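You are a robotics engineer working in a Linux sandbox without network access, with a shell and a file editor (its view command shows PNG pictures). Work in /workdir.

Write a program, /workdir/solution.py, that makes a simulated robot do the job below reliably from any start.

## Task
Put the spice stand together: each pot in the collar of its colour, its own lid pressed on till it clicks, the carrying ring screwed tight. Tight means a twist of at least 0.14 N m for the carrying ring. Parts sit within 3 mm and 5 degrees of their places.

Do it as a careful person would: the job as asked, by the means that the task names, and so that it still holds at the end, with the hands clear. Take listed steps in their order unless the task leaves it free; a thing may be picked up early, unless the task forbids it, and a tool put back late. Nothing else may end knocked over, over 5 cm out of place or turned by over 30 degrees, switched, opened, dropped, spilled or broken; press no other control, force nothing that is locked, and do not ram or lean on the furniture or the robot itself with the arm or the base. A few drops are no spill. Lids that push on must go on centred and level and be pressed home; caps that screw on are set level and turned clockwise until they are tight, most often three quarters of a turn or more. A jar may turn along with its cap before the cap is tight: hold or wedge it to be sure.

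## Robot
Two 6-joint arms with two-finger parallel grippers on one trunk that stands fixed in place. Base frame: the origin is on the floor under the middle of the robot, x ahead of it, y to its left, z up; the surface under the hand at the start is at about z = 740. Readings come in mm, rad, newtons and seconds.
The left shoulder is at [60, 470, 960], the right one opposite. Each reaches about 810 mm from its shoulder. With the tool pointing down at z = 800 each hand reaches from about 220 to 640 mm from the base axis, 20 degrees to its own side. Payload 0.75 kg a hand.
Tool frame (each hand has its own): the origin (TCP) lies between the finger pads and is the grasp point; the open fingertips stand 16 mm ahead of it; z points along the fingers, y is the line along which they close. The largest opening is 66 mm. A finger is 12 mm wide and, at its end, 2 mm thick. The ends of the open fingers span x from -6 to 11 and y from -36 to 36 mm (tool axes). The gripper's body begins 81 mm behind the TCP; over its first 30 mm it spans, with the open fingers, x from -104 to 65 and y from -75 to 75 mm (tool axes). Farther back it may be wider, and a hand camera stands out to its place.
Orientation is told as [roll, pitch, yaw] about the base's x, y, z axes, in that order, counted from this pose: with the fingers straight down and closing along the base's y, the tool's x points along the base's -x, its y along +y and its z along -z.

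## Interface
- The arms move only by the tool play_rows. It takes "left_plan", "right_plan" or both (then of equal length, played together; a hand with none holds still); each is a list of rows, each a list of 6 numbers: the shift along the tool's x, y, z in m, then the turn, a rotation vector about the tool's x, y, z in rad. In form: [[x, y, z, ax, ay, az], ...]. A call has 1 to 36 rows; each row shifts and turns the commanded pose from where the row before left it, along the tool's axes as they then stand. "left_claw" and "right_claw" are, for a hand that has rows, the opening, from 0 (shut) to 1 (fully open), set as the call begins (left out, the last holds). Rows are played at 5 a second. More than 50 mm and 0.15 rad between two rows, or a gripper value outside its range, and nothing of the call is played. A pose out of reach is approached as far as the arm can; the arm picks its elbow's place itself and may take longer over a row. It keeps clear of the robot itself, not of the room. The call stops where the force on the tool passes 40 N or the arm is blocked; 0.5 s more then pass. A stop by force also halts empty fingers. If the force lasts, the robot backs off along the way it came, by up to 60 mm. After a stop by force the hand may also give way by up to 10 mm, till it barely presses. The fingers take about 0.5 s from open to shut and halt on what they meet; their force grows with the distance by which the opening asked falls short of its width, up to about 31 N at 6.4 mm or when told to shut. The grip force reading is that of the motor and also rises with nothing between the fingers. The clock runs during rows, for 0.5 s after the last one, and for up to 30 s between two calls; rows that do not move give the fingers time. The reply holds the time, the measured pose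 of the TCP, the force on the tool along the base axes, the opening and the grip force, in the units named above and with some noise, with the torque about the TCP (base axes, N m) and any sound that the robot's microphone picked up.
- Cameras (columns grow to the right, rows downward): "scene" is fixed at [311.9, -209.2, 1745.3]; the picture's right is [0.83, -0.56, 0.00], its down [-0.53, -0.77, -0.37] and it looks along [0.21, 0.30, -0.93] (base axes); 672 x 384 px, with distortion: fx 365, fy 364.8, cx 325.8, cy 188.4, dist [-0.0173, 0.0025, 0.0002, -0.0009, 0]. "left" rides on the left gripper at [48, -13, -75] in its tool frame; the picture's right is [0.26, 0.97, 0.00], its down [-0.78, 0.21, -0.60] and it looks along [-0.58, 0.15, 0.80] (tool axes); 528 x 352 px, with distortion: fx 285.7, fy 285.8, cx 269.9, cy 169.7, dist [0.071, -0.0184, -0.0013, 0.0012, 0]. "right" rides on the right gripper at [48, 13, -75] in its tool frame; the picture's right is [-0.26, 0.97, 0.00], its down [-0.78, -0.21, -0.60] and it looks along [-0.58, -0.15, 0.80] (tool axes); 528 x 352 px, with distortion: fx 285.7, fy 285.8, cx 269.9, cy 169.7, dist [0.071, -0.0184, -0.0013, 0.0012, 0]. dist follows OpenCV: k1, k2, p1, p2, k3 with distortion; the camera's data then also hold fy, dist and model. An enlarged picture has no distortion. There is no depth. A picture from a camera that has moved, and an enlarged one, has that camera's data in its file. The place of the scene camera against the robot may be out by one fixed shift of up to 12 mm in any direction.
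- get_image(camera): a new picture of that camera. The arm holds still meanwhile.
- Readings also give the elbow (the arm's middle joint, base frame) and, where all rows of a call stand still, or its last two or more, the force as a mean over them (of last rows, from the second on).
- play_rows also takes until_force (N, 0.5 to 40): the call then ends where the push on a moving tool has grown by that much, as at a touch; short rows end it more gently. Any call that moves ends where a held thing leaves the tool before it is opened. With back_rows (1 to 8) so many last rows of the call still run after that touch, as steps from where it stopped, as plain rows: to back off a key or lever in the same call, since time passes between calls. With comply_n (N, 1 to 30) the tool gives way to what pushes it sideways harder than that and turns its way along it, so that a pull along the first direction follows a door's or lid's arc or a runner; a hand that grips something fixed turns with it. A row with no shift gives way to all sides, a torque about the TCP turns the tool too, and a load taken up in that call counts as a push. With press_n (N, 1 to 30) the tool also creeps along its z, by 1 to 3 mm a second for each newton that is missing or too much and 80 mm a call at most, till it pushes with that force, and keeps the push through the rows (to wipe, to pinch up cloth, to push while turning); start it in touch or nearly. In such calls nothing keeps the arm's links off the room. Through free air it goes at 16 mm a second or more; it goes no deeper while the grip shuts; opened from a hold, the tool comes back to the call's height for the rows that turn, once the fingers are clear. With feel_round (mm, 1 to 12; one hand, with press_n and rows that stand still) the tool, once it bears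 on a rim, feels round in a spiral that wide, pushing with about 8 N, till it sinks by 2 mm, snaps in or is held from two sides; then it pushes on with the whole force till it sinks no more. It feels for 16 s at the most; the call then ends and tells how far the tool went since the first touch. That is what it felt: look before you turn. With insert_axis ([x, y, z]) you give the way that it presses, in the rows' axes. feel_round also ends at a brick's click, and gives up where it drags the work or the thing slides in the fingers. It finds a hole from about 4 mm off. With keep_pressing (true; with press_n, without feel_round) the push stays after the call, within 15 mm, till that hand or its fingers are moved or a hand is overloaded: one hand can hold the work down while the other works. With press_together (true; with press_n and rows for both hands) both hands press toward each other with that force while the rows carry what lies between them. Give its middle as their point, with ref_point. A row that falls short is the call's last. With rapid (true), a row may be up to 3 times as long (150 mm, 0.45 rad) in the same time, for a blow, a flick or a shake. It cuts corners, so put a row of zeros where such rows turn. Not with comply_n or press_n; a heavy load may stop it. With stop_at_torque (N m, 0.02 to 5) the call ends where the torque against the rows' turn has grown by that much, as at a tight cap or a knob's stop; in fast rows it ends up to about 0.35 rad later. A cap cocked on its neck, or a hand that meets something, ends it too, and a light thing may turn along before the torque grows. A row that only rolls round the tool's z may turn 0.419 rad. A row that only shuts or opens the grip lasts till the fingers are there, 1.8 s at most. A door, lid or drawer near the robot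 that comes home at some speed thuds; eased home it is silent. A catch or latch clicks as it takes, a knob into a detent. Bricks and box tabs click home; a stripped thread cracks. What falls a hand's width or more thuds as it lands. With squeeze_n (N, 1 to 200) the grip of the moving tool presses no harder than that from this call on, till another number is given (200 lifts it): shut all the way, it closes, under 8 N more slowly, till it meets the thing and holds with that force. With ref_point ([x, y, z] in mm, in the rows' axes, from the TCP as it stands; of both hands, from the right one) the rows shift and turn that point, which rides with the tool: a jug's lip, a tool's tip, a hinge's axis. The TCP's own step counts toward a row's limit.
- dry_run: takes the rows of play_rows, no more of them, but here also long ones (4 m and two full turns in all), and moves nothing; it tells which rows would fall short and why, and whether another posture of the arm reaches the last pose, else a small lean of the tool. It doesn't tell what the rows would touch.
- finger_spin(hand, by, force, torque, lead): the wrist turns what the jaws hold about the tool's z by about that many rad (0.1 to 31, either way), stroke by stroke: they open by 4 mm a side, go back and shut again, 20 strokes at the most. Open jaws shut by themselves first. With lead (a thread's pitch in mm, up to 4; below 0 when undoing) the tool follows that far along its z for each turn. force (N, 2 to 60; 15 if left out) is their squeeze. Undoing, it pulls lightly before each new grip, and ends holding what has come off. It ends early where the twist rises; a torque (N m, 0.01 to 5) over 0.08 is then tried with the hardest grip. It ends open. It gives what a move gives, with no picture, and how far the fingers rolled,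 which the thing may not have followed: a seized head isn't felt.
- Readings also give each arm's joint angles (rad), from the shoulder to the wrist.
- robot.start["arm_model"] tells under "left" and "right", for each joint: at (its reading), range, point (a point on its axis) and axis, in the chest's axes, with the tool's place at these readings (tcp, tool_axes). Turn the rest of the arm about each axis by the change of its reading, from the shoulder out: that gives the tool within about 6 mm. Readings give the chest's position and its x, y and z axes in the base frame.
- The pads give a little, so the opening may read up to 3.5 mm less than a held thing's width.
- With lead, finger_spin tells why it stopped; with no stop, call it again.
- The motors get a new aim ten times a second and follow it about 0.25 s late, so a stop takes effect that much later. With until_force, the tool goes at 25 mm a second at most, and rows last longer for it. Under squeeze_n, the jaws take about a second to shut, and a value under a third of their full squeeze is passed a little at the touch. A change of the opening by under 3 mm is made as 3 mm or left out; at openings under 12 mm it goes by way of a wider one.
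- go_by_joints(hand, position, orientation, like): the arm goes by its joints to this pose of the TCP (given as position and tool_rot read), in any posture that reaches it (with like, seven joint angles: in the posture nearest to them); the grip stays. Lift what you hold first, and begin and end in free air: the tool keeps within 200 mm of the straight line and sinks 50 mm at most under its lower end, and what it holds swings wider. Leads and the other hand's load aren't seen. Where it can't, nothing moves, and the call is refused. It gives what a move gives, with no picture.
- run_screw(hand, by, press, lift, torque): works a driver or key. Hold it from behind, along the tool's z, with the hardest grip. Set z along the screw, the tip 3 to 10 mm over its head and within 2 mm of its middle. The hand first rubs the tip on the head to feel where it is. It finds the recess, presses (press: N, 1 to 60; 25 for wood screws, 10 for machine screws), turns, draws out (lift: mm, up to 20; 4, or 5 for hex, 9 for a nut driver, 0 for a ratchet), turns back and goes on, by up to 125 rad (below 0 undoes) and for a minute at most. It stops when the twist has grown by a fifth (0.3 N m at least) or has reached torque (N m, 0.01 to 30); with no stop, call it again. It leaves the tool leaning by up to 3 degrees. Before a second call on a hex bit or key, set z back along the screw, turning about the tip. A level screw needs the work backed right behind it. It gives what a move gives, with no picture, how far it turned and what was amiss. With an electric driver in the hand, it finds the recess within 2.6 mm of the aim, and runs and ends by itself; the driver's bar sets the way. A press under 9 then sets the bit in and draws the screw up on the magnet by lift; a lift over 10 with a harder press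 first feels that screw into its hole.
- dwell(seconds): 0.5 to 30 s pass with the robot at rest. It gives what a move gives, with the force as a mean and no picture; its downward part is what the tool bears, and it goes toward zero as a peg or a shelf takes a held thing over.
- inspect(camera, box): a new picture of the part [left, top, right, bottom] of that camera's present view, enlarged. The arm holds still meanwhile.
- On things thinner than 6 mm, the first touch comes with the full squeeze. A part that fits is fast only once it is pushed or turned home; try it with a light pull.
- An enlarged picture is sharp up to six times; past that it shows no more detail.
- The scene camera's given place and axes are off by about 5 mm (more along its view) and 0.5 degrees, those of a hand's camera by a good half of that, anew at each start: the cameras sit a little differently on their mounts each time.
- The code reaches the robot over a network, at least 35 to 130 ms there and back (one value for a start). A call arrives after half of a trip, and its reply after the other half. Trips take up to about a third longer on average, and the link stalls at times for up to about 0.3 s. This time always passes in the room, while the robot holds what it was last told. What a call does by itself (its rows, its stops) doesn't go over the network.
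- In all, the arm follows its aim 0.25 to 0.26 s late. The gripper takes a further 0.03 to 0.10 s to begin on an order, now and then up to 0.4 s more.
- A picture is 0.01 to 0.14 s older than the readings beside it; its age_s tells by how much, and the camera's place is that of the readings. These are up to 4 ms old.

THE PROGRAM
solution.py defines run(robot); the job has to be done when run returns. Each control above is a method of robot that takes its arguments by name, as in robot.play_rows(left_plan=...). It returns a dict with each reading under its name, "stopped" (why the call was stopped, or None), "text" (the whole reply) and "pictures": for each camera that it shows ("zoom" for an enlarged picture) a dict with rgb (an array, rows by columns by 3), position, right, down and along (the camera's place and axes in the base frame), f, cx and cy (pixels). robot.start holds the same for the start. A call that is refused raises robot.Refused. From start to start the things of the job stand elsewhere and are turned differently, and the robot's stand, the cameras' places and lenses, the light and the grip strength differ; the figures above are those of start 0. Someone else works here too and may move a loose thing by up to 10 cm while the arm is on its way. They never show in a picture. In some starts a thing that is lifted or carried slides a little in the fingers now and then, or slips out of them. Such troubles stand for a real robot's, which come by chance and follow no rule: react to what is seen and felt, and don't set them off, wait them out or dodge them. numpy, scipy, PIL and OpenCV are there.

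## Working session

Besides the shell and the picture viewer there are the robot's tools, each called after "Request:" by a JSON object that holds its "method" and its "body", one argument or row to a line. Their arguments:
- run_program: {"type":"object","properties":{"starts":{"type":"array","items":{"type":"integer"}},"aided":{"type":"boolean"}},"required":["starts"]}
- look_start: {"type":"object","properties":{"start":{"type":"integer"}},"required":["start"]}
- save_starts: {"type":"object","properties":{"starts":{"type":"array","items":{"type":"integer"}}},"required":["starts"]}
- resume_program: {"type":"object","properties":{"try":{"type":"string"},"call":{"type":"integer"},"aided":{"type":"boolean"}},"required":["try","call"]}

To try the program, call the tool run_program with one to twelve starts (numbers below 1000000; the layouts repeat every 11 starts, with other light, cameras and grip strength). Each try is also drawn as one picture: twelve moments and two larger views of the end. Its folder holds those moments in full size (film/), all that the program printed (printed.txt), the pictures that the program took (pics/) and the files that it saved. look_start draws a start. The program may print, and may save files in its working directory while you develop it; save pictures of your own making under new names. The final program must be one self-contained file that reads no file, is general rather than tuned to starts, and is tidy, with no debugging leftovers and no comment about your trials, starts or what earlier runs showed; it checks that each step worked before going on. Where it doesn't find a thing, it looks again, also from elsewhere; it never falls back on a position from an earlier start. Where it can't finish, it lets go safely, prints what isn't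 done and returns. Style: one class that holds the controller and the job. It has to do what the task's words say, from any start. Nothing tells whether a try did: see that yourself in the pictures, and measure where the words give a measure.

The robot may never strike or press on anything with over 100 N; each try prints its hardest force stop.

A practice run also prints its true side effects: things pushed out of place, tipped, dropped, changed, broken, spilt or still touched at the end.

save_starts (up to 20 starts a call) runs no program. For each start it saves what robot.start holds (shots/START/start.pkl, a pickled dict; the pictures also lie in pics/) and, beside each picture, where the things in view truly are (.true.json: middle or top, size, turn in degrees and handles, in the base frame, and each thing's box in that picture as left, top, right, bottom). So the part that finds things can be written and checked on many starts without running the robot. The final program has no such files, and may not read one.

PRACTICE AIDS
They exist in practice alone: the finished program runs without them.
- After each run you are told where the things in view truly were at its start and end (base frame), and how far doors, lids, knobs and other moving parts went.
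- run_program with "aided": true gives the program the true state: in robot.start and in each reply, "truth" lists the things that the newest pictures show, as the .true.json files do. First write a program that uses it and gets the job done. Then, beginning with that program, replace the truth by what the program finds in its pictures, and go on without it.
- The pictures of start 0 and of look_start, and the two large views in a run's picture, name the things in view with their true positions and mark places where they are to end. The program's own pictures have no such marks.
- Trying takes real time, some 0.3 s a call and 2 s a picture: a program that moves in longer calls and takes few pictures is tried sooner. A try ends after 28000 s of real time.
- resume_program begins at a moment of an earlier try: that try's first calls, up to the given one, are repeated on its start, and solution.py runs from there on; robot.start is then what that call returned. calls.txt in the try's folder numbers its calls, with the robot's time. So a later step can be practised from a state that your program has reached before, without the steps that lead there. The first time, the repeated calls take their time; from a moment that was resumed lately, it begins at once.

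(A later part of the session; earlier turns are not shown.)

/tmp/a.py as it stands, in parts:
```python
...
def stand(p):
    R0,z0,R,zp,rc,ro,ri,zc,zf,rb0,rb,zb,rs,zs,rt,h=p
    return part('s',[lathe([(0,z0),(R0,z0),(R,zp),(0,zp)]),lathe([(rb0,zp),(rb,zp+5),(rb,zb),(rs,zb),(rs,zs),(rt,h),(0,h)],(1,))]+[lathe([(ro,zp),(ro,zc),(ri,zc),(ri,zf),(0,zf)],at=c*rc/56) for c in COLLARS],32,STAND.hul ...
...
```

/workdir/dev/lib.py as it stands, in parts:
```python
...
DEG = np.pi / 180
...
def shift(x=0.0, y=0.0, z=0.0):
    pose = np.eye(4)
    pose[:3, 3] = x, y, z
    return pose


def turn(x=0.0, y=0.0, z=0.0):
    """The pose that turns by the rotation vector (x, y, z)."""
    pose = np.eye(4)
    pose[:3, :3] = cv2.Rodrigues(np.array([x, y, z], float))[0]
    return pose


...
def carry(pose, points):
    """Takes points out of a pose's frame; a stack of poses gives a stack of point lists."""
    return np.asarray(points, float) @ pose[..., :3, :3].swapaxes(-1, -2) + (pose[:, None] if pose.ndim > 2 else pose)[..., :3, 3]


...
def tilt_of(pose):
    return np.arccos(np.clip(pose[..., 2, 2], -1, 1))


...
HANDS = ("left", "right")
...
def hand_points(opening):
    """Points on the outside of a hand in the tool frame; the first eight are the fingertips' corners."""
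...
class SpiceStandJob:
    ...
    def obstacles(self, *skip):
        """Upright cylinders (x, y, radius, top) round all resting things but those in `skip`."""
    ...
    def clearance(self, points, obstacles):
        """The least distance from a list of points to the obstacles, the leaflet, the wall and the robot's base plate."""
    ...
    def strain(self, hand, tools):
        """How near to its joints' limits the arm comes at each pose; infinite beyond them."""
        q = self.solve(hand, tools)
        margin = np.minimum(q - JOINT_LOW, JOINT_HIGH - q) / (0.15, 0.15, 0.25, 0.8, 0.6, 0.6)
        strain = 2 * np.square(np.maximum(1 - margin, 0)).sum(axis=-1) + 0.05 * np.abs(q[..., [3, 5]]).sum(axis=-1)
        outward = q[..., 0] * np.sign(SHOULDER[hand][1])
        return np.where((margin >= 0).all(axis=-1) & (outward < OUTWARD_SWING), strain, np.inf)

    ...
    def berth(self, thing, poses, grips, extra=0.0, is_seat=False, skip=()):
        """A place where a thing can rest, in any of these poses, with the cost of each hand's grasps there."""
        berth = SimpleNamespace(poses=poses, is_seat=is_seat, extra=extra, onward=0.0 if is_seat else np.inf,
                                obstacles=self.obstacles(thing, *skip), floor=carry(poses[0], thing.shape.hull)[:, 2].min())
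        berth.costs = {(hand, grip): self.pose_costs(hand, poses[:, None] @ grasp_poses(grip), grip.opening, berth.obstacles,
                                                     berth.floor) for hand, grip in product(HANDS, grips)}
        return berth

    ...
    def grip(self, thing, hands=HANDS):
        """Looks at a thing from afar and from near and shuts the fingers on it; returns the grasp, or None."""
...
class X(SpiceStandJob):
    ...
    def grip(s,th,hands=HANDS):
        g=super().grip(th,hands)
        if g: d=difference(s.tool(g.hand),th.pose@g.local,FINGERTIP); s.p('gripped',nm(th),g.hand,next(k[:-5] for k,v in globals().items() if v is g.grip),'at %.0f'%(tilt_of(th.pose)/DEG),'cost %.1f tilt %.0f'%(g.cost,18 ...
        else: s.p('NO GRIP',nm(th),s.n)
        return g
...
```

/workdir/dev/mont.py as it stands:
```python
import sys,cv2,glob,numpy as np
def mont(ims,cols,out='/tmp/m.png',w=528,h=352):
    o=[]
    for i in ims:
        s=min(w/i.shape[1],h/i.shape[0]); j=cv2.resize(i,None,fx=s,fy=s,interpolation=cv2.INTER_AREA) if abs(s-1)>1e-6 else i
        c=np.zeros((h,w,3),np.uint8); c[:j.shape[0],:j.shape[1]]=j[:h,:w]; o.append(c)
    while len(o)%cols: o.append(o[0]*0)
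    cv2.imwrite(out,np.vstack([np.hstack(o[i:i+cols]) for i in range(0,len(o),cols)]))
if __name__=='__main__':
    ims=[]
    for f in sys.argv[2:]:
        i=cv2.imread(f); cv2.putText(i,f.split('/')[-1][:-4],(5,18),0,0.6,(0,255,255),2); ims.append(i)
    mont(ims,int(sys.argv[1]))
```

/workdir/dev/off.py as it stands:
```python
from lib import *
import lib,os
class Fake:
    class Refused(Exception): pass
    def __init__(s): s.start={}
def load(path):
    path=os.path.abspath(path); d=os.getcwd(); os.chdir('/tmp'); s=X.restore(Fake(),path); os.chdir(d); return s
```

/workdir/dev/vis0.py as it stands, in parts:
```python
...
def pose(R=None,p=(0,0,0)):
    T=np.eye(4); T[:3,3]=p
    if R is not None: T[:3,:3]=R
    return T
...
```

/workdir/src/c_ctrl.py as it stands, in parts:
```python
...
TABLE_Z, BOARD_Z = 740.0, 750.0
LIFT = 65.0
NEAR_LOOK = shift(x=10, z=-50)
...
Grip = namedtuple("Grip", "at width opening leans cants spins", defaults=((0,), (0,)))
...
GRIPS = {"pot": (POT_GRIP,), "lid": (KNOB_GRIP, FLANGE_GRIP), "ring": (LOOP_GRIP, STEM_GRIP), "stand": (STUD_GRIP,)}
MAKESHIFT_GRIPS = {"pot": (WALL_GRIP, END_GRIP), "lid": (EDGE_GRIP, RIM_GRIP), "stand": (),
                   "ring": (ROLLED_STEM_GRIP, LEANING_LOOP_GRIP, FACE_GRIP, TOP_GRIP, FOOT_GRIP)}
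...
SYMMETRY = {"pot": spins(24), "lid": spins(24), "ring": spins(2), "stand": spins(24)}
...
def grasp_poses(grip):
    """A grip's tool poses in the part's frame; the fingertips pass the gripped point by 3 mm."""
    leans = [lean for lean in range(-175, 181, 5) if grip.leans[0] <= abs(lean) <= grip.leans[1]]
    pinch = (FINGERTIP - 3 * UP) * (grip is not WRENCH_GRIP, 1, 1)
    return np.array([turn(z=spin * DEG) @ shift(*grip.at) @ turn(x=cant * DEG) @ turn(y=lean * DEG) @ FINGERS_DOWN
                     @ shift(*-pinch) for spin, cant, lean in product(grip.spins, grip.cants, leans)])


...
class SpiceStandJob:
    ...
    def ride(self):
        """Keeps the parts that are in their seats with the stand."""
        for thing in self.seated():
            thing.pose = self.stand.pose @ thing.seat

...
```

Request:
{"method": "run_program", "body": {
  "starts": [231,232,233,234,235,236,237,238,239,240,241],
  "aided": true
}}

```text
start 231: the program ran to its end; ended at 1174 s after 713 calls; force stops 0; side effects: none; picture: runs/053_start231/film.png
truly, at the start (base frame, mm): round spice stand middle [537.0, 129.0, 766.0], turned 82.0 degrees; red spice pot middle [673.0, -81.0, 769.0], turned 55.0 degrees; green spice pot middle [585.0, 277.0, 769.0], turned -53.0 degrees; blue spice pot middle [527.0, -230.0, 769.0], turned -85.0 degrees; white spice pot middle [616.0, 409.0, 769.0], turned 21.0 degrees; red pot lid middle [508.0, 349.0, 764.0], turned -17.0 degrees; green pot lid middle [434.0, -146.0, 764.0], turned -129.0 degrees; blue pot lid middle [490.0, 455.0, 764.0], turned -87.0 degrees; white pot lid middle [409.0, -58.0, 764.0], turned 72.0 degrees; carrying ring middle [642.0, -197.0, 759.0], turned -158.0 degrees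; grey felt board middle [549.0, 137.0, 750.0], turned -90.0 degrees
truly, at the end (base frame, mm): round spice stand middle [512.0, 147.0, 766.0], turned 78.0 degrees; red spice pot middle [466.0, 116.0, 777.0], turned 60.0 degrees; green spice pot middle [481.0, 194.0, 777.0], turned -77.0 degrees; blue spice pot middle [559.0, 178.0, 777.0], turned -157.0 degrees; white spice pot middle [543.0, 101.0, 777.0], turned -64.0 degrees; red pot lid middle [466.0, 116.0, 805.0], turned -118.0 degrees; green pot lid middle [481.0, 194.0, 805.0], turned -73.0 degrees; blue pot lid middle [559.0, 178.0, 805.0], turned -106.0 degrees; white pot lid middle [543.0, 101.0, 805.0], turned 165.0 degrees; carrying ring middle [512.0, 147.0, 821.0], turned -56.0 degrees
DROP green pot #211 rel [-39.6  42.8  27. ] tilt 0
DROP green lid #277 rel [-121.9  -74.9   14. ] tilt 0
DROP blue lid #320 rel [37.2 31.  58. ] tilt 12
DROP ring #537 rel [-108.7  -90.5    9. ] tilt 103
The spice stand is put together.

start 232: the program ran to its end; ended at 1708 s after 853 calls; force stops 0; side effects: none; picture: runs/053_start232/film.png
truly, at the start (base frame, mm): round spice stand middle [546.0, 77.0, 766.0], turned -90.0 degrees; red spice pot middle [648.0, -55.0, 769.0], turned -179.0 degrees; green spice pot middle [601.0, 237.0, 769.0], turned -90.0 degrees; blue spice pot middle [661.0, -232.0, 769.0], turned 118.0 degrees; white spice pot middle [638.0, 343.0, 769.0], turned 145.0 degrees; red pot lid middle [476.0, 397.0, 764.0], turned -120.0 degrees; green pot lid middle [426.0, -110.0, 764.0], turned 110.0 degrees; blue pot lid middle [410.0, 262.0, 764.0], turned 42.0 degrees; white pot lid middle [440.0, -188.0, 764.0], turned -39.0 degrees; carrying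 ring middle [530.0, -298.0, 758.0], turned 22.0 degrees; grey felt board middle [546.0, 77.0, 750.0], turned -90.0 degrees
truly, at the end (base frame, mm): round spice stand middle [540.0, 84.0, 766.0], turned -86.0 degrees; red spice pot middle [577.0, 126.0, 777.0], turned 172.0 degrees; green spice pot middle [582.0, 47.0, 777.0], turned 156.0 degrees; blue spice pot middle [504.0, 41.0, 777.0], turned -113.0 degrees; white spice pot middle [499.0, 121.0, 777.0], turned -108.0 degrees; red pot lid middle [577.0, 126.0, 805.0], turned -140.0 degrees; green pot lid middle [582.0, 47.0, 805.0], turned 100.0 degrees; blue pot lid middle [504.0, 41.0, 805.0], turned -74.0 degrees; white pot lid middle [499.0, 121.0, 805.0], turned -3.0 degrees; carrying ring middle [540.0, 84.0, 821.0], turned 157.0 degrees
DROP blue pot #111 rel [   1.4 -143.    24. ] tilt 90
DROP red lid #436 rel [185.6 309.9  11. ] tilt 110
DROP ring #683 rel [-3.5 -2.7 74. ] tilt 0
The spice stand is put together.

start 233: the program ran to its end; ended at 2109 s after 920 calls; force stops 0; side effects: none; picture: runs/053_start233/film.png
truly, at the start (base frame, mm): round spice stand middle [536.0, 113.0, 766.0], turned -85.0 degrees; red spice pot middle [669.0, -50.0, 769.0], turned 105.0 degrees; green spice pot middle [680.0, 264.0, 769.0], turned -43.0 degrees; blue spice pot middle [521.0, -309.0, 765.0], turned -126.0 degrees; white spice pot middle [652.0, 350.0, 769.0], turned -19.0 degrees; red pot lid middle [476.0, 395.0, 764.0], turned 15.0 degrees; green pot lid middle [489.0, -207.0, 764.0], turned -31.0 degrees; blue pot lid middle [423.0, -31.0, 764.0], turned -163.0 degrees; white pot lid middle [423.0, -126.0, 764.0], turned -163.0 degrees; carrying ring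 middle [588.0, -266.0, 759.0], turned -100.0 degrees; grey felt board middle [559.0, 88.0, 750.0], turned -90.0 degrees
truly, at the end (base frame, mm): round spice stand middle [512.0, 131.0, 766.0], turned -88.0 degrees; red spice pot middle [550.0, 173.0, 777.0], turned 115.0 degrees; green spice pot middle [553.0, 92.0, 777.0], turned 3.0 degrees; blue spice pot middle [474.0, 91.0, 777.0], turned 20.0 degrees; white spice pot middle [472.0, 170.0, 777.0], turned 87.0 degrees; red pot lid middle [550.0, 173.0, 805.0], turned -121.0 degrees; green pot lid middle [553.0, 92.0, 805.0], turned 166.0 degrees; blue pot lid middle [474.0, 91.0, 805.0], turned -101.0 degrees; white pot lid middle [472.0, 170.0, 805.0], turned 36.0 degrees; carrying ring middle [512.0, 131.0, 821.0], turned 122.0 degrees
DROP red pot #149 rel [36.5 37.1 27. ] tilt 0
DROP green pot #258 rel [158.  133.4  19. ] tilt 0
DROP white lid #491 rel [-7.2 17.9 27. ] tilt 117
SURVEY #607 rounds 28 visited ['r+', 'l-', 'l-', 'l-', 'l-', 'l-', 'l-'] lost: ['white lid']
RUMMAGE white lid True [-7.1 21.4 27.4] 117 647
DROP ring #741 rel [  71.5 -400.7    9. ] tilt 95
The spice stand is put together.

start 234: the program ran to its end; ended at 1584 s after 860 calls; force stops 0; side effects: none; picture: runs/053_start234/film.png
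truly, at the start (base frame, mm): round spice stand middle [560.0, 33.0, 766.0], turned 90.0 degrees; red spice pot middle [700.0, 202.0, 769.0], turned 76.0 degrees; green spice pot middle [588.0, 238.0, 769.0], turned -129.0 degrees; blue spice pot middle [579.0, -222.0, 769.0], turned 73.0 degrees; white spice pot middle [614.0, 360.0, 769.0], turned 84.0 degrees; red pot lid middle [464.0, 277.0, 764.0], turned 173.0 degrees; green pot lid middle [412.0, -184.0, 764.0], turned 40.0 degrees; blue pot lid middle [485.0, 376.0, 764.0], turned -140.0 degrees; white pot lid middle [488.0, -106.0, 764.0], turned -152.0 degrees; carrying ring middle [681.0, -224.0, 757.0], turned -140.0 degrees; grey felt board middle [559.0, 48.0, 750.0], turned -92.0 degrees
truly, at the end (base frame, mm): round spice stand middle [555.0, 50.0, 766.0], turned 91.0 degrees; red spice pot middle [516.0, 9.0, 777.0], turned 154.0 degrees; green spice pot middle [514.0, 89.0, 777.0], turned -39.0 degrees; blue spice pot middle [593.0, 90.0, 777.0], turned -146.0 degrees; white spice pot middle [595.0, 11.0, 777.0], turned -4.0 degrees; red pot lid middle [516.0, 9.0, 805.0], turned 54.0 degrees; green pot lid middle [514.0, 89.0, 805.0], turned 5.0 degrees; blue pot lid middle [593.0, 90.0, 805.0], turned 64.0 degrees; white pot lid middle [595.0, 11.0, 805.0], turned 119.0 degrees; carrying ring middle [555.0, 50.0, 821.0], turned 120.0 degrees
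   !! 229 play_rows 385.4 ['heard: thud']
DROP red pot #233 rel [-42.9 -50.2  27.1] tilt 0
   !! 272 play_rows 450.0 ['heard: thud']
DROP blue lid #276 rel [36.2 93.1 15. ] tilt 3
DROP ring #515 rel [ 183.8 -332.1    7. ] tilt 85
ADV ring FAILED  #549 869
   !! 650 play_rows 1011.3 ['stopped in row 5 (left hand): the held thing left the tool; the commanded pose is now the measured one']
The spice stand is put together.

start 235: the program ran to its end; ended at 1794 s after 886 calls; force stops 0; side effects: none; picture: runs/053_start235/film.png
truly, at the start (base frame, mm): round spice stand middle [560.0, 25.0, 766.0], turned -90.0 degrees; red spice pot middle [588.0, 205.0, 769.0], turned 55.0 degrees; green spice pot middle [690.0, 214.0, 769.0], turned -137.0 degrees; blue spice pot middle [530.0, -207.0, 769.0], turned 93.0 degrees; white spice pot middle [600.0, 297.0, 769.0], turned 139.0 degrees; red pot lid middle [430.0, 181.0, 764.0], turned 148.0 degrees; green pot lid middle [487.0, -288.0, 764.0], turned -24.0 degrees; blue pot lid middle [437.0, 281.0, 764.0], turned 49.0 degrees; white pot lid middle [439.0, -178.0, 764.0], turned 57.0 degrees; carrying ring middle [614.0, -292.0, 759.0], turned 154.0 degrees; grey felt board middle [560.0, 25.0, 750.0], turned -90.0 degrees
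truly, at the end (base frame, mm): round spice stand middle [555.0, 33.0, 766.0], turned -95.0 degrees; red spice pot middle [598.0, 68.0, 777.0], turned 82.0 degrees; green spice pot middle [591.0, -10.0, 777.0], turned -127.0 degrees; blue spice pot middle [513.0, -3.0, 777.0], turned -107.0 degrees; white spice pot middle [518.0, 76.0, 777.0], turned 119.0 degrees; red pot lid middle [598.0, 68.0, 805.0], turned 39.0 degrees; green pot lid middle [591.0, -10.0, 805.0], turned 91.0 degrees; blue pot lid middle [513.0, -3.0, 805.0], turned -48.0 degrees; white pot lid middle [518.0, 76.0, 805.0], turned 96.0 degrees; carrying ring middle [555.0, 33.0, 821.0], turned -20.0 degrees
DROP ring #499 rel [ -2.4 -36.   21. ] tilt 90
ADV ring FAILED  #522 815
The spice stand is put together.

start 236: the program ran to its end; ended at 973 s after 612 calls; force stops 0; side effects: none; picture: runs/053_start236/film.png
truly, at the start (base frame, mm): round spice stand middle [543.0, 13.0, 766.0], turned -88.0 degrees; red spice pot middle [672.0, 68.0, 769.0], turned -94.0 degrees; green spice pot middle [635.0, -131.0, 769.0], turned 99.0 degrees; blue spice pot middle [624.0, -349.0, 769.0], turned 89.0 degrees; white spice pot middle [531.0, 352.0, 769.0], turned -127.0 degrees; red pot lid middle [456.0, 245.0, 764.0], turned -171.0 degrees; green pot lid middle [460.0, -276.0, 764.0], turned 166.0 degrees; blue pot lid middle [417.0, 161.0, 764.0], turned 112.0 degrees; white pot lid middle [404.0, -150.0, 764.0], turned -130.0 degrees; carrying ring middle [525.0, -151.0, 759.0], turned -72.0 degrees; grey felt board middle [543.0, 13.0, 750.0], turned -88.0 degrees
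truly, at the end (base frame, mm): round spice stand middle [534.0, 19.0, 766.0], turned -84.0 degrees; red spice pot middle [569.0, 62.0, 777.0], turned -161.0 degrees; green spice pot middle [577.0, -17.0, 777.0], turned 141.0 degrees; blue spice pot middle [499.0, -24.0, 777.0], turned 83.0 degrees; white spice pot middle [491.0, 54.0, 777.0], turned -151.0 degrees; red pot lid middle [569.0, 62.0, 805.0], turned 119.0 degrees; green pot lid middle [577.0, -17.0, 805.0], turned 93.0 degrees; blue pot lid middle [499.0, -24.0, 805.0], turned -31.0 degrees; white pot lid middle [491.0, 54.0, 805.0], turned -4.0 degrees; carrying ring middle [534.0, 19.0, 821.0], turned 157.0 degrees
DROP red lid #316 rel [ 14.  100.3  19. ] tilt 17
   !! 411 play_rows 631.6 ['stopped in row 7 (left hand): the held thing left the tool; the commanded pose is now the measured one']
ADV red lid FAILED  #401 632
The spice stand is put together.

start 237: the program ran to its end; ended at 1337 s after 740 calls; force stops 0; side effects: none; picture: runs/053_start237/film.png
truly, at the start (base frame, mm): round spice stand middle [560.0, 75.0, 766.0], turned -90.0 degrees; red spice pot middle [593.0, -100.0, 769.0], turned -114.0 degrees; green spice pot middle [587.0, 212.0, 769.0], turned -78.0 degrees; blue spice pot middle [672.0, -214.0, 769.0], turned 43.0 degrees; white spice pot middle [554.0, 415.0, 769.0], turned 39.0 degrees; red pot lid middle [419.0, 317.0, 764.0], turned -173.0 degrees; green pot lid middle [512.0, -322.0, 760.0], turned 68.0 degrees; blue pot lid middle [459.0, 389.0, 764.0], turned 157.0 degrees; white pot lid middle [482.0, -150.0, 764.0], turned 47.0 degrees; carrying ring middle [617.0, -312.0, 754.0], turned 67.0 degrees; grey felt board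 middle [560.0, 75.0, 750.0], turned -90.0 degrees
truly, at the end (base frame, mm): round spice stand middle [553.0, 80.0, 766.0], turned -92.0 degrees; red spice pot middle [595.0, 118.0, 777.0], turned 39.0 degrees; green spice pot middle [591.0, 39.0, 777.0], turned -138.0 degrees; blue spice pot middle [511.0, 41.0, 777.0], turned 66.0 degrees; white spice pot middle [514.0, 121.0, 777.0], turned -9.0 degrees; red pot lid middle [595.0, 118.0, 805.0], turned -84.0 degrees; green pot lid middle [591.0, 39.0, 805.0], turned -37.0 degrees; blue pot lid middle [511.0, 41.0, 805.0], turned 51.0 degrees; white pot lid middle [514.0, 121.0, 805.0], turned 91.0 degrees; carrying ring middle [553.0, 80.0, 821.0], turned 163.0 degrees
DROP green lid #383 rel [  53.9 -102.3   15. ] tilt 3
   !! 451 play_rows 640.1 ['stopped in row 5 (right hand): the held thing left the tool; the commanded pose is now the measured one']
DROP ring #532 rel [-26.   21.4  66. ] tilt 45
ADV ring FAILED  #515 776
The spice stand is put together.

start 238: the program ran to its end; ended at 1282 s after 803 calls; force stops 0; side effects: none; picture: runs/053_start238/film.png
truly, at the start (base frame, mm): round spice stand middle [551.0, 22.0, 766.0], turned -91.0 degrees; red spice pot middle [601.0, -176.0, 769.0], turned 82.0 degrees; green spice pot middle [609.0, 216.0, 769.0], turned -100.0 degrees; blue spice pot middle [571.0, -373.0, 765.0], turned 21.0 degrees; white spice pot middle [541.0, 306.0, 769.0], turned 115.0 degrees; red pot lid middle [428.0, 195.0, 764.0], turned -10.0 degrees; green pot lid middle [446.0, -107.0, 764.0], turned 173.0 degrees; blue pot lid middle [459.0, 300.0, 764.0], turned 46.0 degrees; white pot lid middle [475.0, -367.0, 761.0], turned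 -168.0 degrees; carrying ring middle [587.0, -279.0, 759.0], turned -155.0 degrees; grey felt board middle [551.0, 22.0, 750.0], turned -91.0 degrees
truly, at the end (base frame, mm): round spice stand middle [548.0, 30.0, 766.0], turned -98.0 degrees; red spice pot middle [592.0, 63.0, 777.0], turned -142.0 degrees; green spice pot middle [582.0, -15.0, 777.0], turned 0.0 degrees; blue spice pot middle [503.0, -4.0, 777.0], turned -170.0 degrees; white spice pot middle [515.0, 76.0, 777.0], turned 87.0 degrees; red pot lid middle [592.0, 63.0, 805.0], turned -108.0 degrees; green pot lid middle [582.0, -15.0, 805.0], turned 156.0 degrees; blue pot lid middle [503.0, -4.0, 805.0], turned -66.0 degrees; white pot lid middle [515.0, 76.0, 805.0], turned -8.0 degrees; carrying ring middle [548.0, 30.0, 821.0], turned 157.0 degrees
   !! 158 play_rows 263.3 ['stopped in row 6 (left hand): the held thing left the tool; the commanded pose is now the measured one']
DROP green pot #256 rel [141.6 -33.7  19. ] tilt 180
DROP green lid #480 rel [ 26.2 -38.1  56. ] tilt 0
DROP ring #637 rel [13.6 73.1 16. ] tilt 95
The spice stand is put together.

start 239: the program ran to its end; ended at 1482 s after 809 calls; force stops 0; side effects: none; picture: runs/053_start239/film.png
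truly, at the start (base frame, mm): round spice stand middle [537.0, 50.0, 766.0], turned -92.0 degrees; red spice pot middle [638.0, -129.0, 769.0], turned 137.0 degrees; green spice pot middle [596.0, 208.0, 769.0], turned -92.0 degrees; blue spice pot middle [636.0, -282.0, 769.0], turned -171.0 degrees; white spice pot middle [543.0, 285.0, 769.0], turned 3.0 degrees; red pot lid middle [401.0, 232.0, 764.0], turned -145.0 degrees; green pot lid middle [438.0, -229.0, 764.0], turned -142.0 degrees; blue pot lid middle [478.0, 256.0, 764.0], turned -92.0 degrees; white pot lid middle [407.0, -84.0, 764.0], turned -51.0 degrees; carrying ring middle [628.0, -209.0, 759.0], turned 133.0 degrees; grey felt board middle [537.0, 50.0, 750.0], turned -92.0 degrees
truly, at the end (base frame, mm): round spice stand middle [531.0, 60.0, 766.0], turned -93.0 degrees; red spice pot middle [572.0, 98.0, 777.0], turned -81.0 degrees; green spice pot middle [568.0, 18.0, 777.0], turned 143.0 degrees; blue spice pot middle [488.0, 23.0, 777.0], turned 129.0 degrees; white spice pot middle [493.0, 102.0, 777.0], turned -13.0 degrees; red pot lid middle [572.0, 98.0, 805.0], turned -44.0 degrees; green pot lid middle [568.0, 18.0, 805.0], turned -159.0 degrees; blue pot lid middle [488.0, 23.0, 805.0], turned 174.0 degrees; white pot lid middle [493.0, 102.0, 805.0], turned -40.0 degrees; carrying ring middle [531.0, 60.0, 821.0], turned -49.0 degrees
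DROP red pot #153 rel [-42.5 -44.4  27. ] tilt 0
DROP green lid #321 rel [  18.9 -179.4   14. ] tilt 0
   !! 353 play_rows 570.5 ['heard: thud']
DROP white lid #357 rel [-24.1  34.5  56. ] tilt 104
DROP ring #656 rel [-172.5 -102.7   -1. ] tilt 95
The spice stand is put together.

start 240: the program ran to its end; ended at 939 s after 625 calls; force stops 0; side effects: none; picture: runs/053_start240/film.png
truly, at the start (base frame, mm): round spice stand middle [552.0, 100.0, 766.0], turned -6.0 degrees; red spice pot middle [611.0, -48.0, 769.0], turned -88.0 degrees; green spice pot middle [622.0, 274.0, 769.0], turned 101.0 degrees; blue spice pot middle [605.0, -286.0, 765.0], turned 93.0 degrees; white spice pot middle [568.0, 357.0, 769.0], turned -122.0 degrees; red pot lid middle [476.0, 421.0, 764.0], turned -176.0 degrees; green pot lid middle [423.0, -180.0, 764.0], turned 112.0 degrees; blue pot lid middle [443.0, 241.0, 764.0], turned 85.0 degrees; white pot lid middle [414.0, -38.0, 764.0], turned 7.0 degrees; carrying ring middle [522.0, -135.0, 759.0], turned -8.0 degrees; grey felt board middle [551.0, 110.0, 750.0], turned -88.0 degrees
truly, at the end (base frame, mm): round spice stand middle [545.0, 110.0, 766.0], turned -9.0 degrees; red spice pot middle [511.0, 154.0, 777.0], turned 10.0 degrees; green spice pot middle [589.0, 143.0, 777.0], turned 60.0 degrees; blue spice pot middle [577.0, 65.0, 777.0], turned 174.0 degrees; white spice pot middle [499.0, 76.0, 777.0], turned 142.0 degrees; red pot lid middle [511.0, 154.0, 805.0], turned 160.0 degrees; green pot lid middle [589.0, 143.0, 805.0], turned 10.0 degrees; blue pot lid middle [577.0, 65.0, 805.0], turned -58.0 degrees; white pot lid middle [499.0, 76.0, 805.0], turned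 73.0 degrees; carrying ring middle [545.0, 110.0, 821.0], turned 141.0 degrees
DROP white pot #112 rel [25.  96.1 25. ] tilt 17
DROP red pot #310 rel [-219.7  -70.2   10. ] tilt 0
The spice stand is put together.

start 241: the program ran to its end; ended at 3098 s after 1004 calls; force stops 0; side effects: none; picture: runs/053_start241/film.png
truly, at the start (base frame, mm): round spice stand middle [539.0, 115.0, 766.0], turned -94.0 degrees; red spice pot middle [685.0, 129.0, 769.0], turned -101.0 degrees; green spice pot middle [639.0, 295.0, 769.0], turned 63.0 degrees; blue spice pot middle [594.0, -108.0, 769.0], turned -92.0 degrees; white spice pot middle [540.0, 461.0, 769.0], turned 80.0 degrees; red pot lid middle [422.0, 401.0, 764.0], turned 105.0 degrees; green pot lid middle [486.0, -50.0, 764.0], turned -23.0 degrees; blue pot lid middle [472.0, 294.0, 764.0], turned -25.0 degrees; white pot lid middle [443.0, -219.0, 764.0], turned -134.0 degrees; carrying ring middle [654.0, -149.0, 759.0], turned -24.0 degrees; grey felt board middle [549.0, 139.0, 750.0], turned -92.0 degrees
truly, at the end (base frame, mm): round spice stand middle [515.0, 135.0, 766.0], turned -97.0 degrees; red spice pot middle [558.0, 171.0, 777.0], turned 179.0 degrees; green spice pot middle [550.0, 91.0, 777.0], turned 19.0 degrees; blue spice pot middle [471.0, 101.0, 777.0], turned -37.0 degrees; white spice pot middle [479.0, 179.0, 777.0], turned 42.0 degrees; red pot lid middle [558.0, 171.0, 805.0], turned -53.0 degrees; green pot lid middle [550.0, 91.0, 805.0], turned 26.0 degrees; blue pot lid middle [471.0, 101.0, 805.0], turned -105.0 degrees; white pot lid middle [479.0, 179.0, 805.0], turned -81.0 degrees; carrying ring middle [598.0, 120.0,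 765.0], turned 74.0 degrees
DROP white lid #244 rel [ -73.1 -352.3   14.1] tilt 0
DROP ring #444 rel [ 80.1 -15.1  15. ] tilt 97
ADV ring FAILED  #517 977
SURVEY #674 rounds 26 visited ['r-', 'r-', 'r-', 'r-', 'r-', 'r-'] lost: ['ring']
ADV ring FAILED  #765 2040
Not in place: ring
```

```bash
cd /workdir && cp final_v1.py solution.py; sed -n '/^DROP ring/,$p' runs/053_start241/detail.txt | grep -v "cand \|collars" | cut -c1-140 | head -150
```

```text
DROP ring #444 rel [ 80.1 -15.1  15. ] tilt 97
ADV ring FAILED  #423 658
checkpoint 448
   t115 #451 s <locate stand 0.74 e1523 [-0.4 -0.3  1.1] tilt 0.1
   t116 #517 l <locate ring 0.72 e149 [ 12.6  10.8 -18.3] tilt 96.9
   visited ring [589, 109, 782] True
SURVEY #517 rounds 21 visited ['r+'] lost: []
    ring True [601.8 119.3 763.2] tilt 97 [] []
NO GRIP ring 517
ADV ring FAILED  #517 977
   t117 #519 l <locate stand 0.73 e1074 [-0.  -0.2  0. ] tilt 0.1
   t118 #520 l <confirm stand 0.71 e1019 [ 0.1  0.  -0.1] tilt 0.2
   t119 #521 l <confirm blue lid 0.87 e27 [ 0.  -0.1 -0. ] tilt 0.2
   seat lid [-0.2 -0.1 -0. ] 0.0 [0. 0. 0.] F [10.  -6.2 -1. ] Mz -0.01 w 66.0  521
   t120 #522 l <confirm stand 0.71 e965 [-0.1 -0.  -0.1] tilt 0.1
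   t121 #523 l <confirm red lid 0.81 e62 [ 0.7  0.3 -0.2] tilt 0.2
   seat lid [ 0.6  0.6 -0.1] 0.0 [0. 0. 0.] F [10.  -6.2 -1. ] Mz -0.01 w 66.0  523
   t122 #524 l <confirm stand 0.71 e935 [0.2 0.  0.1] tilt 0.0
   t123 #525 l <confirm white lid 0.81 e108 [0.1 0.1 0.6] tilt 0.0
   seat lid [-0.1  0.1  0.6] 0.0 [0. 0. 0.] F [10.  -6.2 -1. ] Mz -0.01 w 66.0  525
   t124 #526 l <confirm stand 0.74 e1017 [-0.1  0.  -0.1] tilt 0.2
   t125 #527 l <confirm green lid 0.87 e89 [ 1.6 -0.3 -0.1] tilt 0.1
   seat lid [ 1.7  0.  -0.1] 0.0 [0. 0. 0.] F [10.  -6.2 -1. ] Mz -0.01 w 66.0  527
AUDIT True 527
checkpoint 528
   t126 #531 s <locate stand 0.76 e1741 [ 0.1  0.8 -0.7] tilt 0.2
   t127 #595 l <locate ring 0.64 e116 [ 44.2 -14.9 -43.6] tilt 97.6
   visited ring [557, 134, 807] True
SURVEY #595 rounds 21 visited ['r+'] lost: []
    ring True [601.7 119.  763.3] tilt 98 [] []
NO GRIP ring 595
ADV ring FAILED  #595 1304
checkpoint 596
   t128 #599 s <locate stand 0.77 e1751 [ 0.3  0.4 -0.5] tilt 0.2
   visited ring [243, 420, 787] False
   visited ring [243, -400, 782] False
   t129 #663 l <locate ring 0.13 e-45 [-21.3  23.1 -17.7] tilt 18.1
   visited ring [374, 577, 804] False
   t130 #665 l <locate ring 0.44 e33 [ -0.7  25.2 -23.5] tilt 46.4
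   t131 #667 l <locate ring 0.44 e35 [  6.6  25.2 -27.5] tilt 61.6
   t132 #669 l <locate ring 0.47 e34 [ 10.   23.5 -31.5] tilt 47.4
   visited ring [431, 150, 806] False
   t133 #672 r <locate ring 0.15 e-54 [51.6  4.8  3.3] tilt 26.2
   t134 #674 r <locate ring 0.06 e-46 [-1.5 44.8  3.4] tilt 30.8
   visited ring [259, -124, 800] False
   visited ring [161, -304, 787] False
SURVEY #674 rounds 26 visited ['r-', 'r-', 'r-', 'r-', 'r-', 'r-'] lost: ['ring']
    ring False [ 161.2 -303.6  787.4] tilt 7 [] []
   t135 #677 l <locate ring 0.51 e36 [33.3 -2.3  9.3] tilt 48.5
   t136 #679 l <locate ring 0.46 e36 [ 9.9  1.4 12.7] tilt 65.8
   t137 #681 l <locate ring 0.45 e41 [31.3 -0.4  3.1] tilt 60.4
   t138 #683 l <locate ring 0.51 e51 [  0.5   8.6 -28.6] tilt 73.6
   t139 #685 l <locate ring 0.55 e58 [ 43.  -49.2 -52. ] tilt 55.9
RUMMAGE ring True [ 86.9 -14.5  25. ] 56 685
   t140 #687 l <locate ring 0.72 e158 [ -3.1  -1.8 -10.8] tilt 97.1
NO GRIP ring 687
ADV ring FAILED  #685 1729
checkpoint 688
   t141 #691 s <locate stand 0.76 e1748 [ 0.3  0.3 -0.4] tilt 0.1
SURVEY #699 rounds 1 visited [] lost: []
    ring True [601.7 119.1 764.1] tilt 97 [] []
NO GRIP ring 699
ADV ring FAILED  #699 1745
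checkpoint 700
   t142 #701 s <locate stand 0.76 e1745 [ 0.2  0.2 -0.3] tilt 0.1
   t143 #765 l <locate ring 0.72 e148 [-19.6 -16.4  19.7] tilt 97.1
   visited ring [621, 136, 745] True
SURVEY #765 rounds 21 visited ['r+'] lost: []
    ring True [601.4 119.2 764.3] tilt 97 [] []
NO GRIP ring 765
ADV ring FAILED  #765 2040
checkpoint 766
   t144 #769 s <locate stand 0.76 e1741 [ 0.2  0.2 -0.4] tilt 0.1
   t145 #832 r <locate ring 0.26 e-12 [  0.6 -35.5  -3.2] tilt 23.1
   t146 #834 r <locate ring 0.28 e-10 [ 47.9 -31.2 -14.4] tilt 143.5
   visited ring [585, -401, 788] False
   t147 #837 l <locate ring 0.44 e42 [40.8 16.2 13.6] tilt 79.8
   t148 #839 l <locate ring 0.37 e22 [-18.1   0.5  12.1] tilt 21.4
   t149 #841 l <locate ring 0.42 e33 [53.2 13.9  6.4] tilt 81.4
   visited ring [475, 130, 810] False
   t150 #843 l <locate ring 0.52 e22 [ -5.1  53.2 -33.7] tilt 7.9
   t151 #845 l <locate ring 0.49 e17 [  5.   46.5 -34.7] tilt 27.3
   visited ring [471, 11, 823] False
   t152 #847 l <locate ring 0.63 e73 [ 24.9  31.9 -35.4] tilt 89.9
   visited ring [577, 76, 795] True
SURVEY #847 rounds 24 visited ['r-', 'r-', 'r-', 'r+'] lost: []
    ring True [601.5 108.2 759.5] tilt 90 [] []
NO GRIP ring 847
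ADV ring FAILED  #847 2419
checkpoint 848
   t153 #851 s <locate stand 0.76 e1758 [ 0.2  0.2 -0.3] tilt 0.1
   t154 #915 l <locate ring 0.72 e146 [-19.5 -16.5  19.5] tilt 97.1
   visited ring [621, 136, 745] True
SURVEY #915 rounds 21 visited ['r+'] lost: []
    ring True [601.7 119.1 764. ] tilt 97 [] []
NO GRIP ring 915
ADV ring FAILED  #915 2725
checkpoint 916
   t155 #919 s <locate stand 0.77 e1753 [ 0.1  0.1 -0.2] tilt 0.1
   t156 #983 l <locate ring 0.32 e4 [ 19.7 -17.1   7.1] tilt 96.7
   t157 #985 l <locate ring 0.11 e-64 [ 10.  -24.1  34.6] tilt 10.3
   visited ring [319, 502, 746] False
   t158 #987 l <locate ring 0.43 e35 [ 0.9  8.5 -2. ] tilt 174.6
   t159 #989 l <locate ring 0.49 e31 [13.1  7.9  7.5] tilt 17.5
   t160 #991 l <locate ring 0.45 e38 [ 24.3   1.8 -34.3] tilt 67.8
   visited ring [469, 212, 823] False
   t161 #993 l <locate ring 0.60 e53 [ 31.4  30.7 -45.6] tilt 82.3
   visited ring [574, 68, 800] True
SURVEY #993 rounds 23 visited ['r-', 'r-', 'r+'] lost: []
    ring True [605.4  99.2 754.5] tilt 82 [] []
   t162 #995 l <locate stand 0.76 e1188 [ 0.4 -0.4  0.2] tilt 0.1
   t163 #996 l <confirm stand 0.74 e1102 [ 0.1  0.  -0. ] tilt 0.1
   t164 #997 l <confirm blue lid 0.80 e36 [-0.  -0.1  0.3] tilt 0.3
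   seat lid [-0.2 -0.   0.3] 0.0 [0. 0. 0.] F [ 9.  -5.8 -1.3] Mz 0.0 w 66.0  997
   t165 #998 l <confirm stand 0.74 e1073 [-0.  0.  0.] tilt 0.1
   t166 #999 l <confirm red lid 0.84 e70 [ 0.7  0.5 -0.1] tilt 0.3
   seat lid [ 0.6  0.7 -0.1] 0.0 [0. 0. 0.] F [ 9.  -5.8 -1.3] Mz 0.0 w 66.0  999
   t167 #1000 l <confirm stand 0.74 e1046 [ 0.1  0.  -0.2] tilt 0.1
   t168 #1001 l <confirm white lid 0.83 e118 [-0.1 -0.2  0.5] tilt 0.1
   seat lid [-0.  -0.1  0.5] 0.0 [0. 0. 0.] F [ 9.  -5.8 -1.3] Mz 0.0 w 66.0  1001
   t169 #1002 l <confirm stand 0.75 e1058 [-0.1 -0.3  0.2] tilt 0.1
   t170 #1003 l <confirm green lid 0.86 e91 [ 1.7 -0.2  0. ] tilt 0.2
   seat lid [1.6 0.2 0. ] 0.0 [0. 0. 0.] F [ 9.  -5.8 -1.3] Mz 0.0 w 66.0  1003
AUDIT True 1003
```

View /workdir/runs/053_start241/film.png

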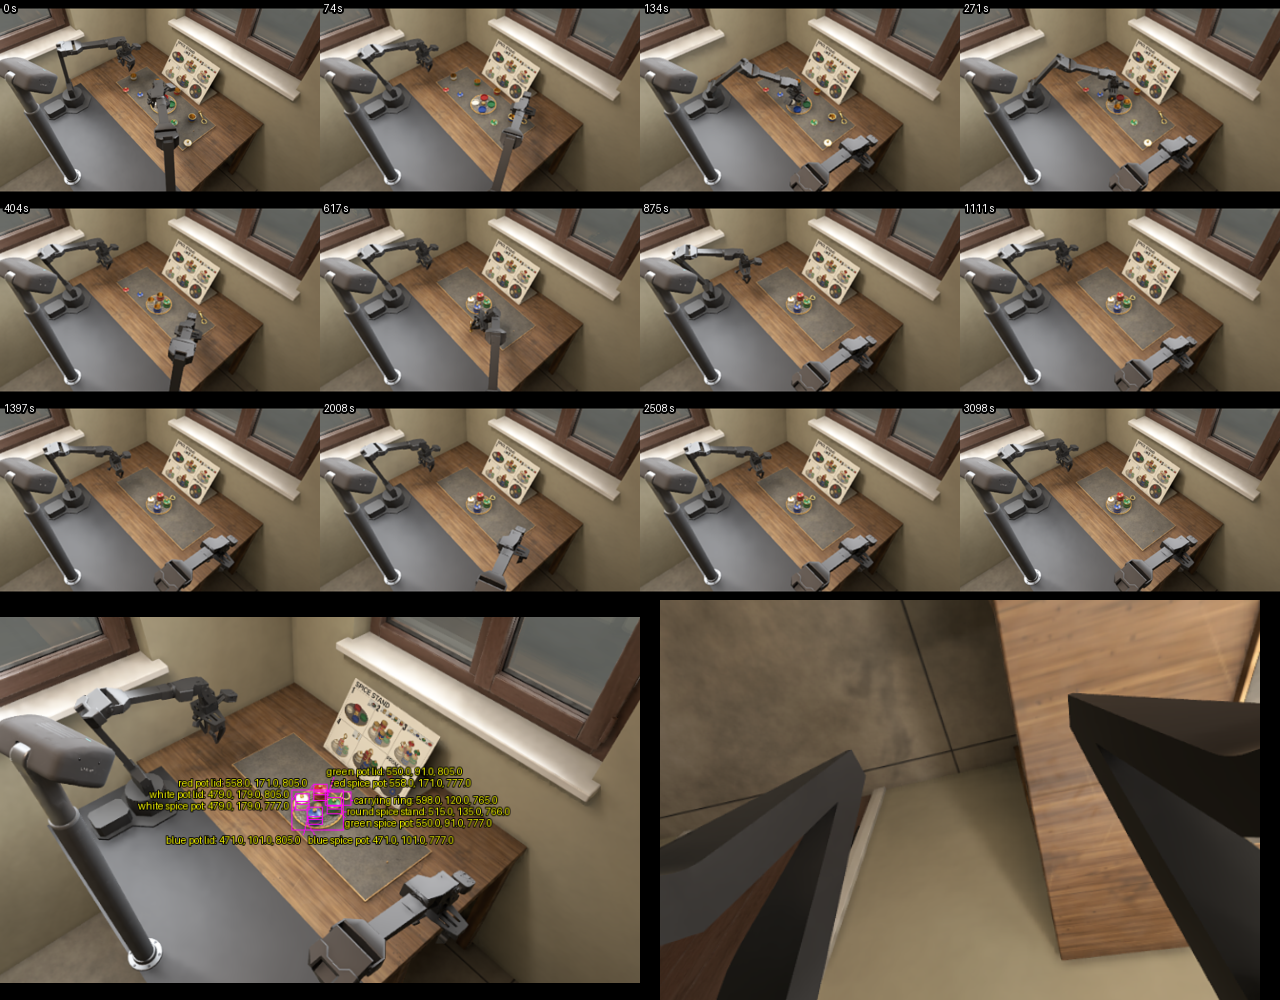

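```bash
cd /workdir/dev && cat > t28.py <<'E'
from off import *
names={v:k[:-5] for k,v in vars(lib).items() if k.endswith('_GRIP')}
s=load('../runs/053_start241/state700.pkl'); th=s.parts[8]
print('stand',s.stand.pose[:3,3],'foot',th.pose[:3,3],'loop',carry(th.pose,(0,0,79)),'x axis',th.pose[:3,0].round(2)*100,'back',s.back_line)
obs=s.obstacles(th); floor=carry(th.pose,th.shape.hull)[:,2].min(); print(floor); print(obs)
def explain(grip,name):
  for hand in HANDS:
    tools=((th.pose@SYMMETRY['ring'])[:,None]@grasp_poses(grip)).reshape(-1,4,4)
    us=(tools[...,2,2]<-np.cos(53*DEG))&(np.abs(tools[...,2,1])<0.5); t=tools[us]
    if not len(t): print(name,hand,'none usable'); continue
    st=np.array([s.strain(hand,w) for w in (t,t@NEAR_LOOK,shift(z=LIFT)@t)]); ok=np.isfinite(st).all(0)
    P=carry(t,hand_points(grip.opening))
    r=np.array([s.clearance(P,obs),s.clearance(P-25*t[:,None,:3,2],obs),P[:,24:,2].min(1)-max(floor,BOARD_Z),8*(P[:,:8,2].min(1)-floor+1)])
    k=np.where(ok,r.min(0),-999).argmax()
    print(name,hand,len(t),np.isfinite(st).sum(1),ok.sum(),r[:,k] if ok.any() else '','tilt %.0f'%(180-tilt_of(t[k])/DEG) if ok.any() else '')
for g in GRIPS['ring']+MAKESHIFT_GRIPS['ring']: explain(g,names[g])
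E
python3 t28.py; python3 mont.py 2 ../runs/053_start241/t116.jpg ../runs/053_start241/t140.jpg
```

```text
stand [517.9 135.3 750. ] foot [554.6 131.  770.2] loop [630.6 111.8 760.4] x axis [-27. -90. -33.] back 721.5246485667265
749.9649741046388
[[517.9 135.3  91.  758. ]
 [517.9 135.3  15.  772. ]
 [483.2 179.3  28.  769.8]
 [561.8 170.   28.  769.8]
 [552.6  91.4  28.  769.8]
 [473.9 100.6  28.  769.8]
 [517.9 135.3   4.  782. ]
 [474.3 101.1  24.  796. ]
 [551.9  91.4  24.  796. ]
 [482.9 178.9  24.  796. ]
 [561.  170.   24.  796. ]
 [553.6  91.3  24.5 800. ]
 [553.6  91.3   7.5 819. ]
 [482.8 179.   24.5 800. ]
 [482.8 179.    7.5 819. ]
 [561.7 170.5  24.5 800. ]
 [561.7 170.5   7.5 819. ]
 [474.1 101.   24.5 800. ]
 [474.1 101.    7.5 819. ]]
LOOP left none usable
LOOP right none usable
STEM left 118 [42 42 39] 39 [-6.9 -0.6 38.  97.2] tilt 10
STEM right 118 [0 0 0] 0  
ROLLED_STEM left 34 [12 13 12] 12 [-7.8 -1.4 30.7 67.1] tilt 20
ROLLED_STEM right 34 [0 0 0] 0  
LEANING_LOOP left 104 [5 9 4] 4 [-2.7 -0.9 20.6  9.8] tilt 25
LEANING_LOOP right 104 [0 0 0] 0  
FACE left none usable
FACE right none usable
TOP left 16 [0 0 0] 0  
TOP right 16 [0 0 0] 0  
FOOT left 106 [51 52 50] 50 [-12.2  -5.   23.8  93.8] tilt 49
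FOOT right 106 [0 0 0] 0  
```

View /tmp/m.png

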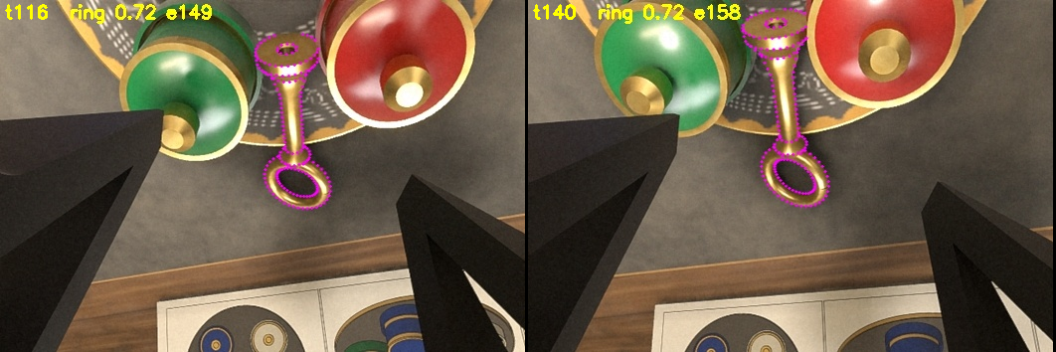

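```bash
cd /workdir/dev && grep -n -A6 "^RING" ../src/b_vision.py | cut -c1-170; cat > t29.py <<'E'
from off import *
s=load('../runs/053_start241/state700.pkl'); th=s.parts[8]; base=GRIPS['ring']+MAKESHIFT_GRIPS['ring']
def q(grips):
    src=s.berth(th,th.pose@SYMMETRY['ring'],grips); return min(c.min() for c in src.costs.values())
cands={'n%d/%d'%(z,o):Grip((0,0,z),9,o,(40,140),spins=range(0,180,15)) for z in (46,50,53) for o in (19,22)}
cands['rim']=Grip((16.5,0,79),8,20,(0,180),(-30,0,30),(90,)) 
print({k:round(float(q((g,))),1) for k,g in cands.items()})
# the ring lying radially in each gap, loop outward or inward, for several turns of the stand
S0=s.stand.pose.copy(); res={k:0 for k in ['base',*cands]}; n=0
for yaw in (0,30,60):
    s.stand.pose=S0@turn(z=yaw*DEG); s.ride()
    for gap in range(4):
        for r0,out in ((25,1),(38,1),(60,1),(100,-1),(115,-1)):
            for roll in (0,25):
                A=s.stand.pose@turn(z=gap*np.pi/2)@shift(r0,0,21 if out>0 else 14)@turn(z=0 if out>0 else np.pi)@turn(y=(97 if out>0 else 91)*DEG)@turn(z=(90+roll)*DEG)
                th.pose=A; b=np.isfinite(q(base)); n+=1; res['base']+=b
                for k,g in cands.items(): res[k]+=b or np.isfinite(q((g,)))
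print(n,res)
E
python3 t29.py
```

```text
43:RING = part("ring", [lathe([(0, 0.01), (4, 0), (12.9, 0), (12.9, 4.1), (7.7, 10.2), (4.5, 21.5), (4.5, 52.4), (8, 57.3),
44-                            (4.7, 62)], (5, 8))],
45-            98, np.vstack([circle(13, 0), circle(13, 4)] + [carry(shift(z=78.4) @ turn(x=90 * DEG), circle(19.5, side))
46-                                                            for side in (4, -4)]), torus=(78.4, 15.9, 3.55))
47-STAND = part("stand", [lathe([(0, 2.2), (90.6, 2.2), (91, 7.9), (0, 7.9)]),
48-                       lathe([(15.7, 7.9), (13.1, 13), (13.1, 21.8), (2.8, 21.8), (2.8, 32), (0, 32)], (1,))]
49-             + [lathe([(27.6, 7.9), (27.6, COLLAR_TOP), (25.55, COLLAR_TOP), (25.55, 7.95), (0, 7.95)], at=at)
{'n46/19': inf, 'n46/22': inf, 'n50/19': inf, 'n50/22': inf, 'n53/19': inf, 'n53/22': inf, 'rim': 4.8}
120 {'base': np.int64(113), 'n46/19': np.int64(115), 'n46/22': np.int64(115), 'n50/19': np.int64(116), 'n50/22': np.int64(116), 'n53/19': np.int64(116), 'n53/22': np.int64(116), 'rim': np.int64(117)}
```

```bash
cd /workdir/dev && cat >> t28.py <<'E'
print()
for z in (46,50,53): explain(Grip((0,0,z),9,19,(40,140),spins=range(0,180,15)),'neck%d'%z)
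explain(Grip((0,15.9,78.4),7,19,(30,150),(-30,0,30),(90,)),'side')
explain(Grip((0,15.9,78.4),7,19,(30,150),(-30,0,30),(65,90,115)),'side3')
explain(Grip((0,0,78),40,50,(5,130),(-35,-18,0,18,35),(75,90,105)),'loop')
g=Grip((0,0,50),9,19,(40,140),spins=range(0,180,15))
tools=((th.pose@SYMMETRY['ring'])[:,None]@grasp_poses(g)).reshape(-1,4,4); t=tools[(tools[...,2,2]<-np.cos(53*DEG))&(np.abs(tools[...,2,1])<0.5)]
t=t[np.isfinite([s.strain('left',w) for w in (t,t@NEAR_LOOK,shift(z=LIFT)@t)]).all(0)]
H=hand_points(19); P=carry(t,H); r=s.clearance(P[:,:,None],obs)
for k in np.argsort(-r.min(1))[:6]: j=r[k].argmin(); print(round(r[k,j],1),'tilt %.0f'%(180-tilt_of(t[k])/DEG),H[j],P[k,j])
E
python3 t28.py | tail -19
```

```text
neck46 left 156 [44 48 45] 43 [-2.   6.7 33.4 75.2] tilt 16
neck46 right 156 [0 0 0] 0  
neck50 left 156 [44 48 46] 43 [-0.1  6.9 32.9 71.3] tilt 16
neck50 right 156 [0 0 0] 0  
neck53 left 156 [42 46 43] 39 [-0.5  5.6 31.6 68.2] tilt 16
neck53 right 156 [0 0 0] 0  
side left 120 [18 20 19] 15 [ 7.8 15.6 29.8 76. ] tilt 27
side right 120 [0 0 0] 0  
side3 left 246 [46 56 50] 43 [ 7.8 15.6 29.8 76. ] tilt 27
side3 right 246 [0 0 0] 0  
loop left 402 [22 42 19] 17 [ 1.2  6.  29.5 52.9] tilt 27
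loop right 402 [0 0 0] 0  
-0.1 tilt 16 [ 7.3 12.3 16. ] [601.3 130.8 757.9]
-1.0 tilt 21 [ 19.3  30.1 -28.5] [582.7 160.2 792.4]
-2.5 tilt 26 [ 7.3 12.3 16. ] [600.2 129.1 755.5]
-2.5 tilt 16 [-18.9 -30.1 -28.5] [581.4 160.7 793.7]
-3.7 tilt 25 [ 19.3  30.1 -28.5] [579.8 160.3 789.8]
-5.3 tilt 28 [ 25.2  34.9 -43.5] [579.1 177.4 794.7]
```

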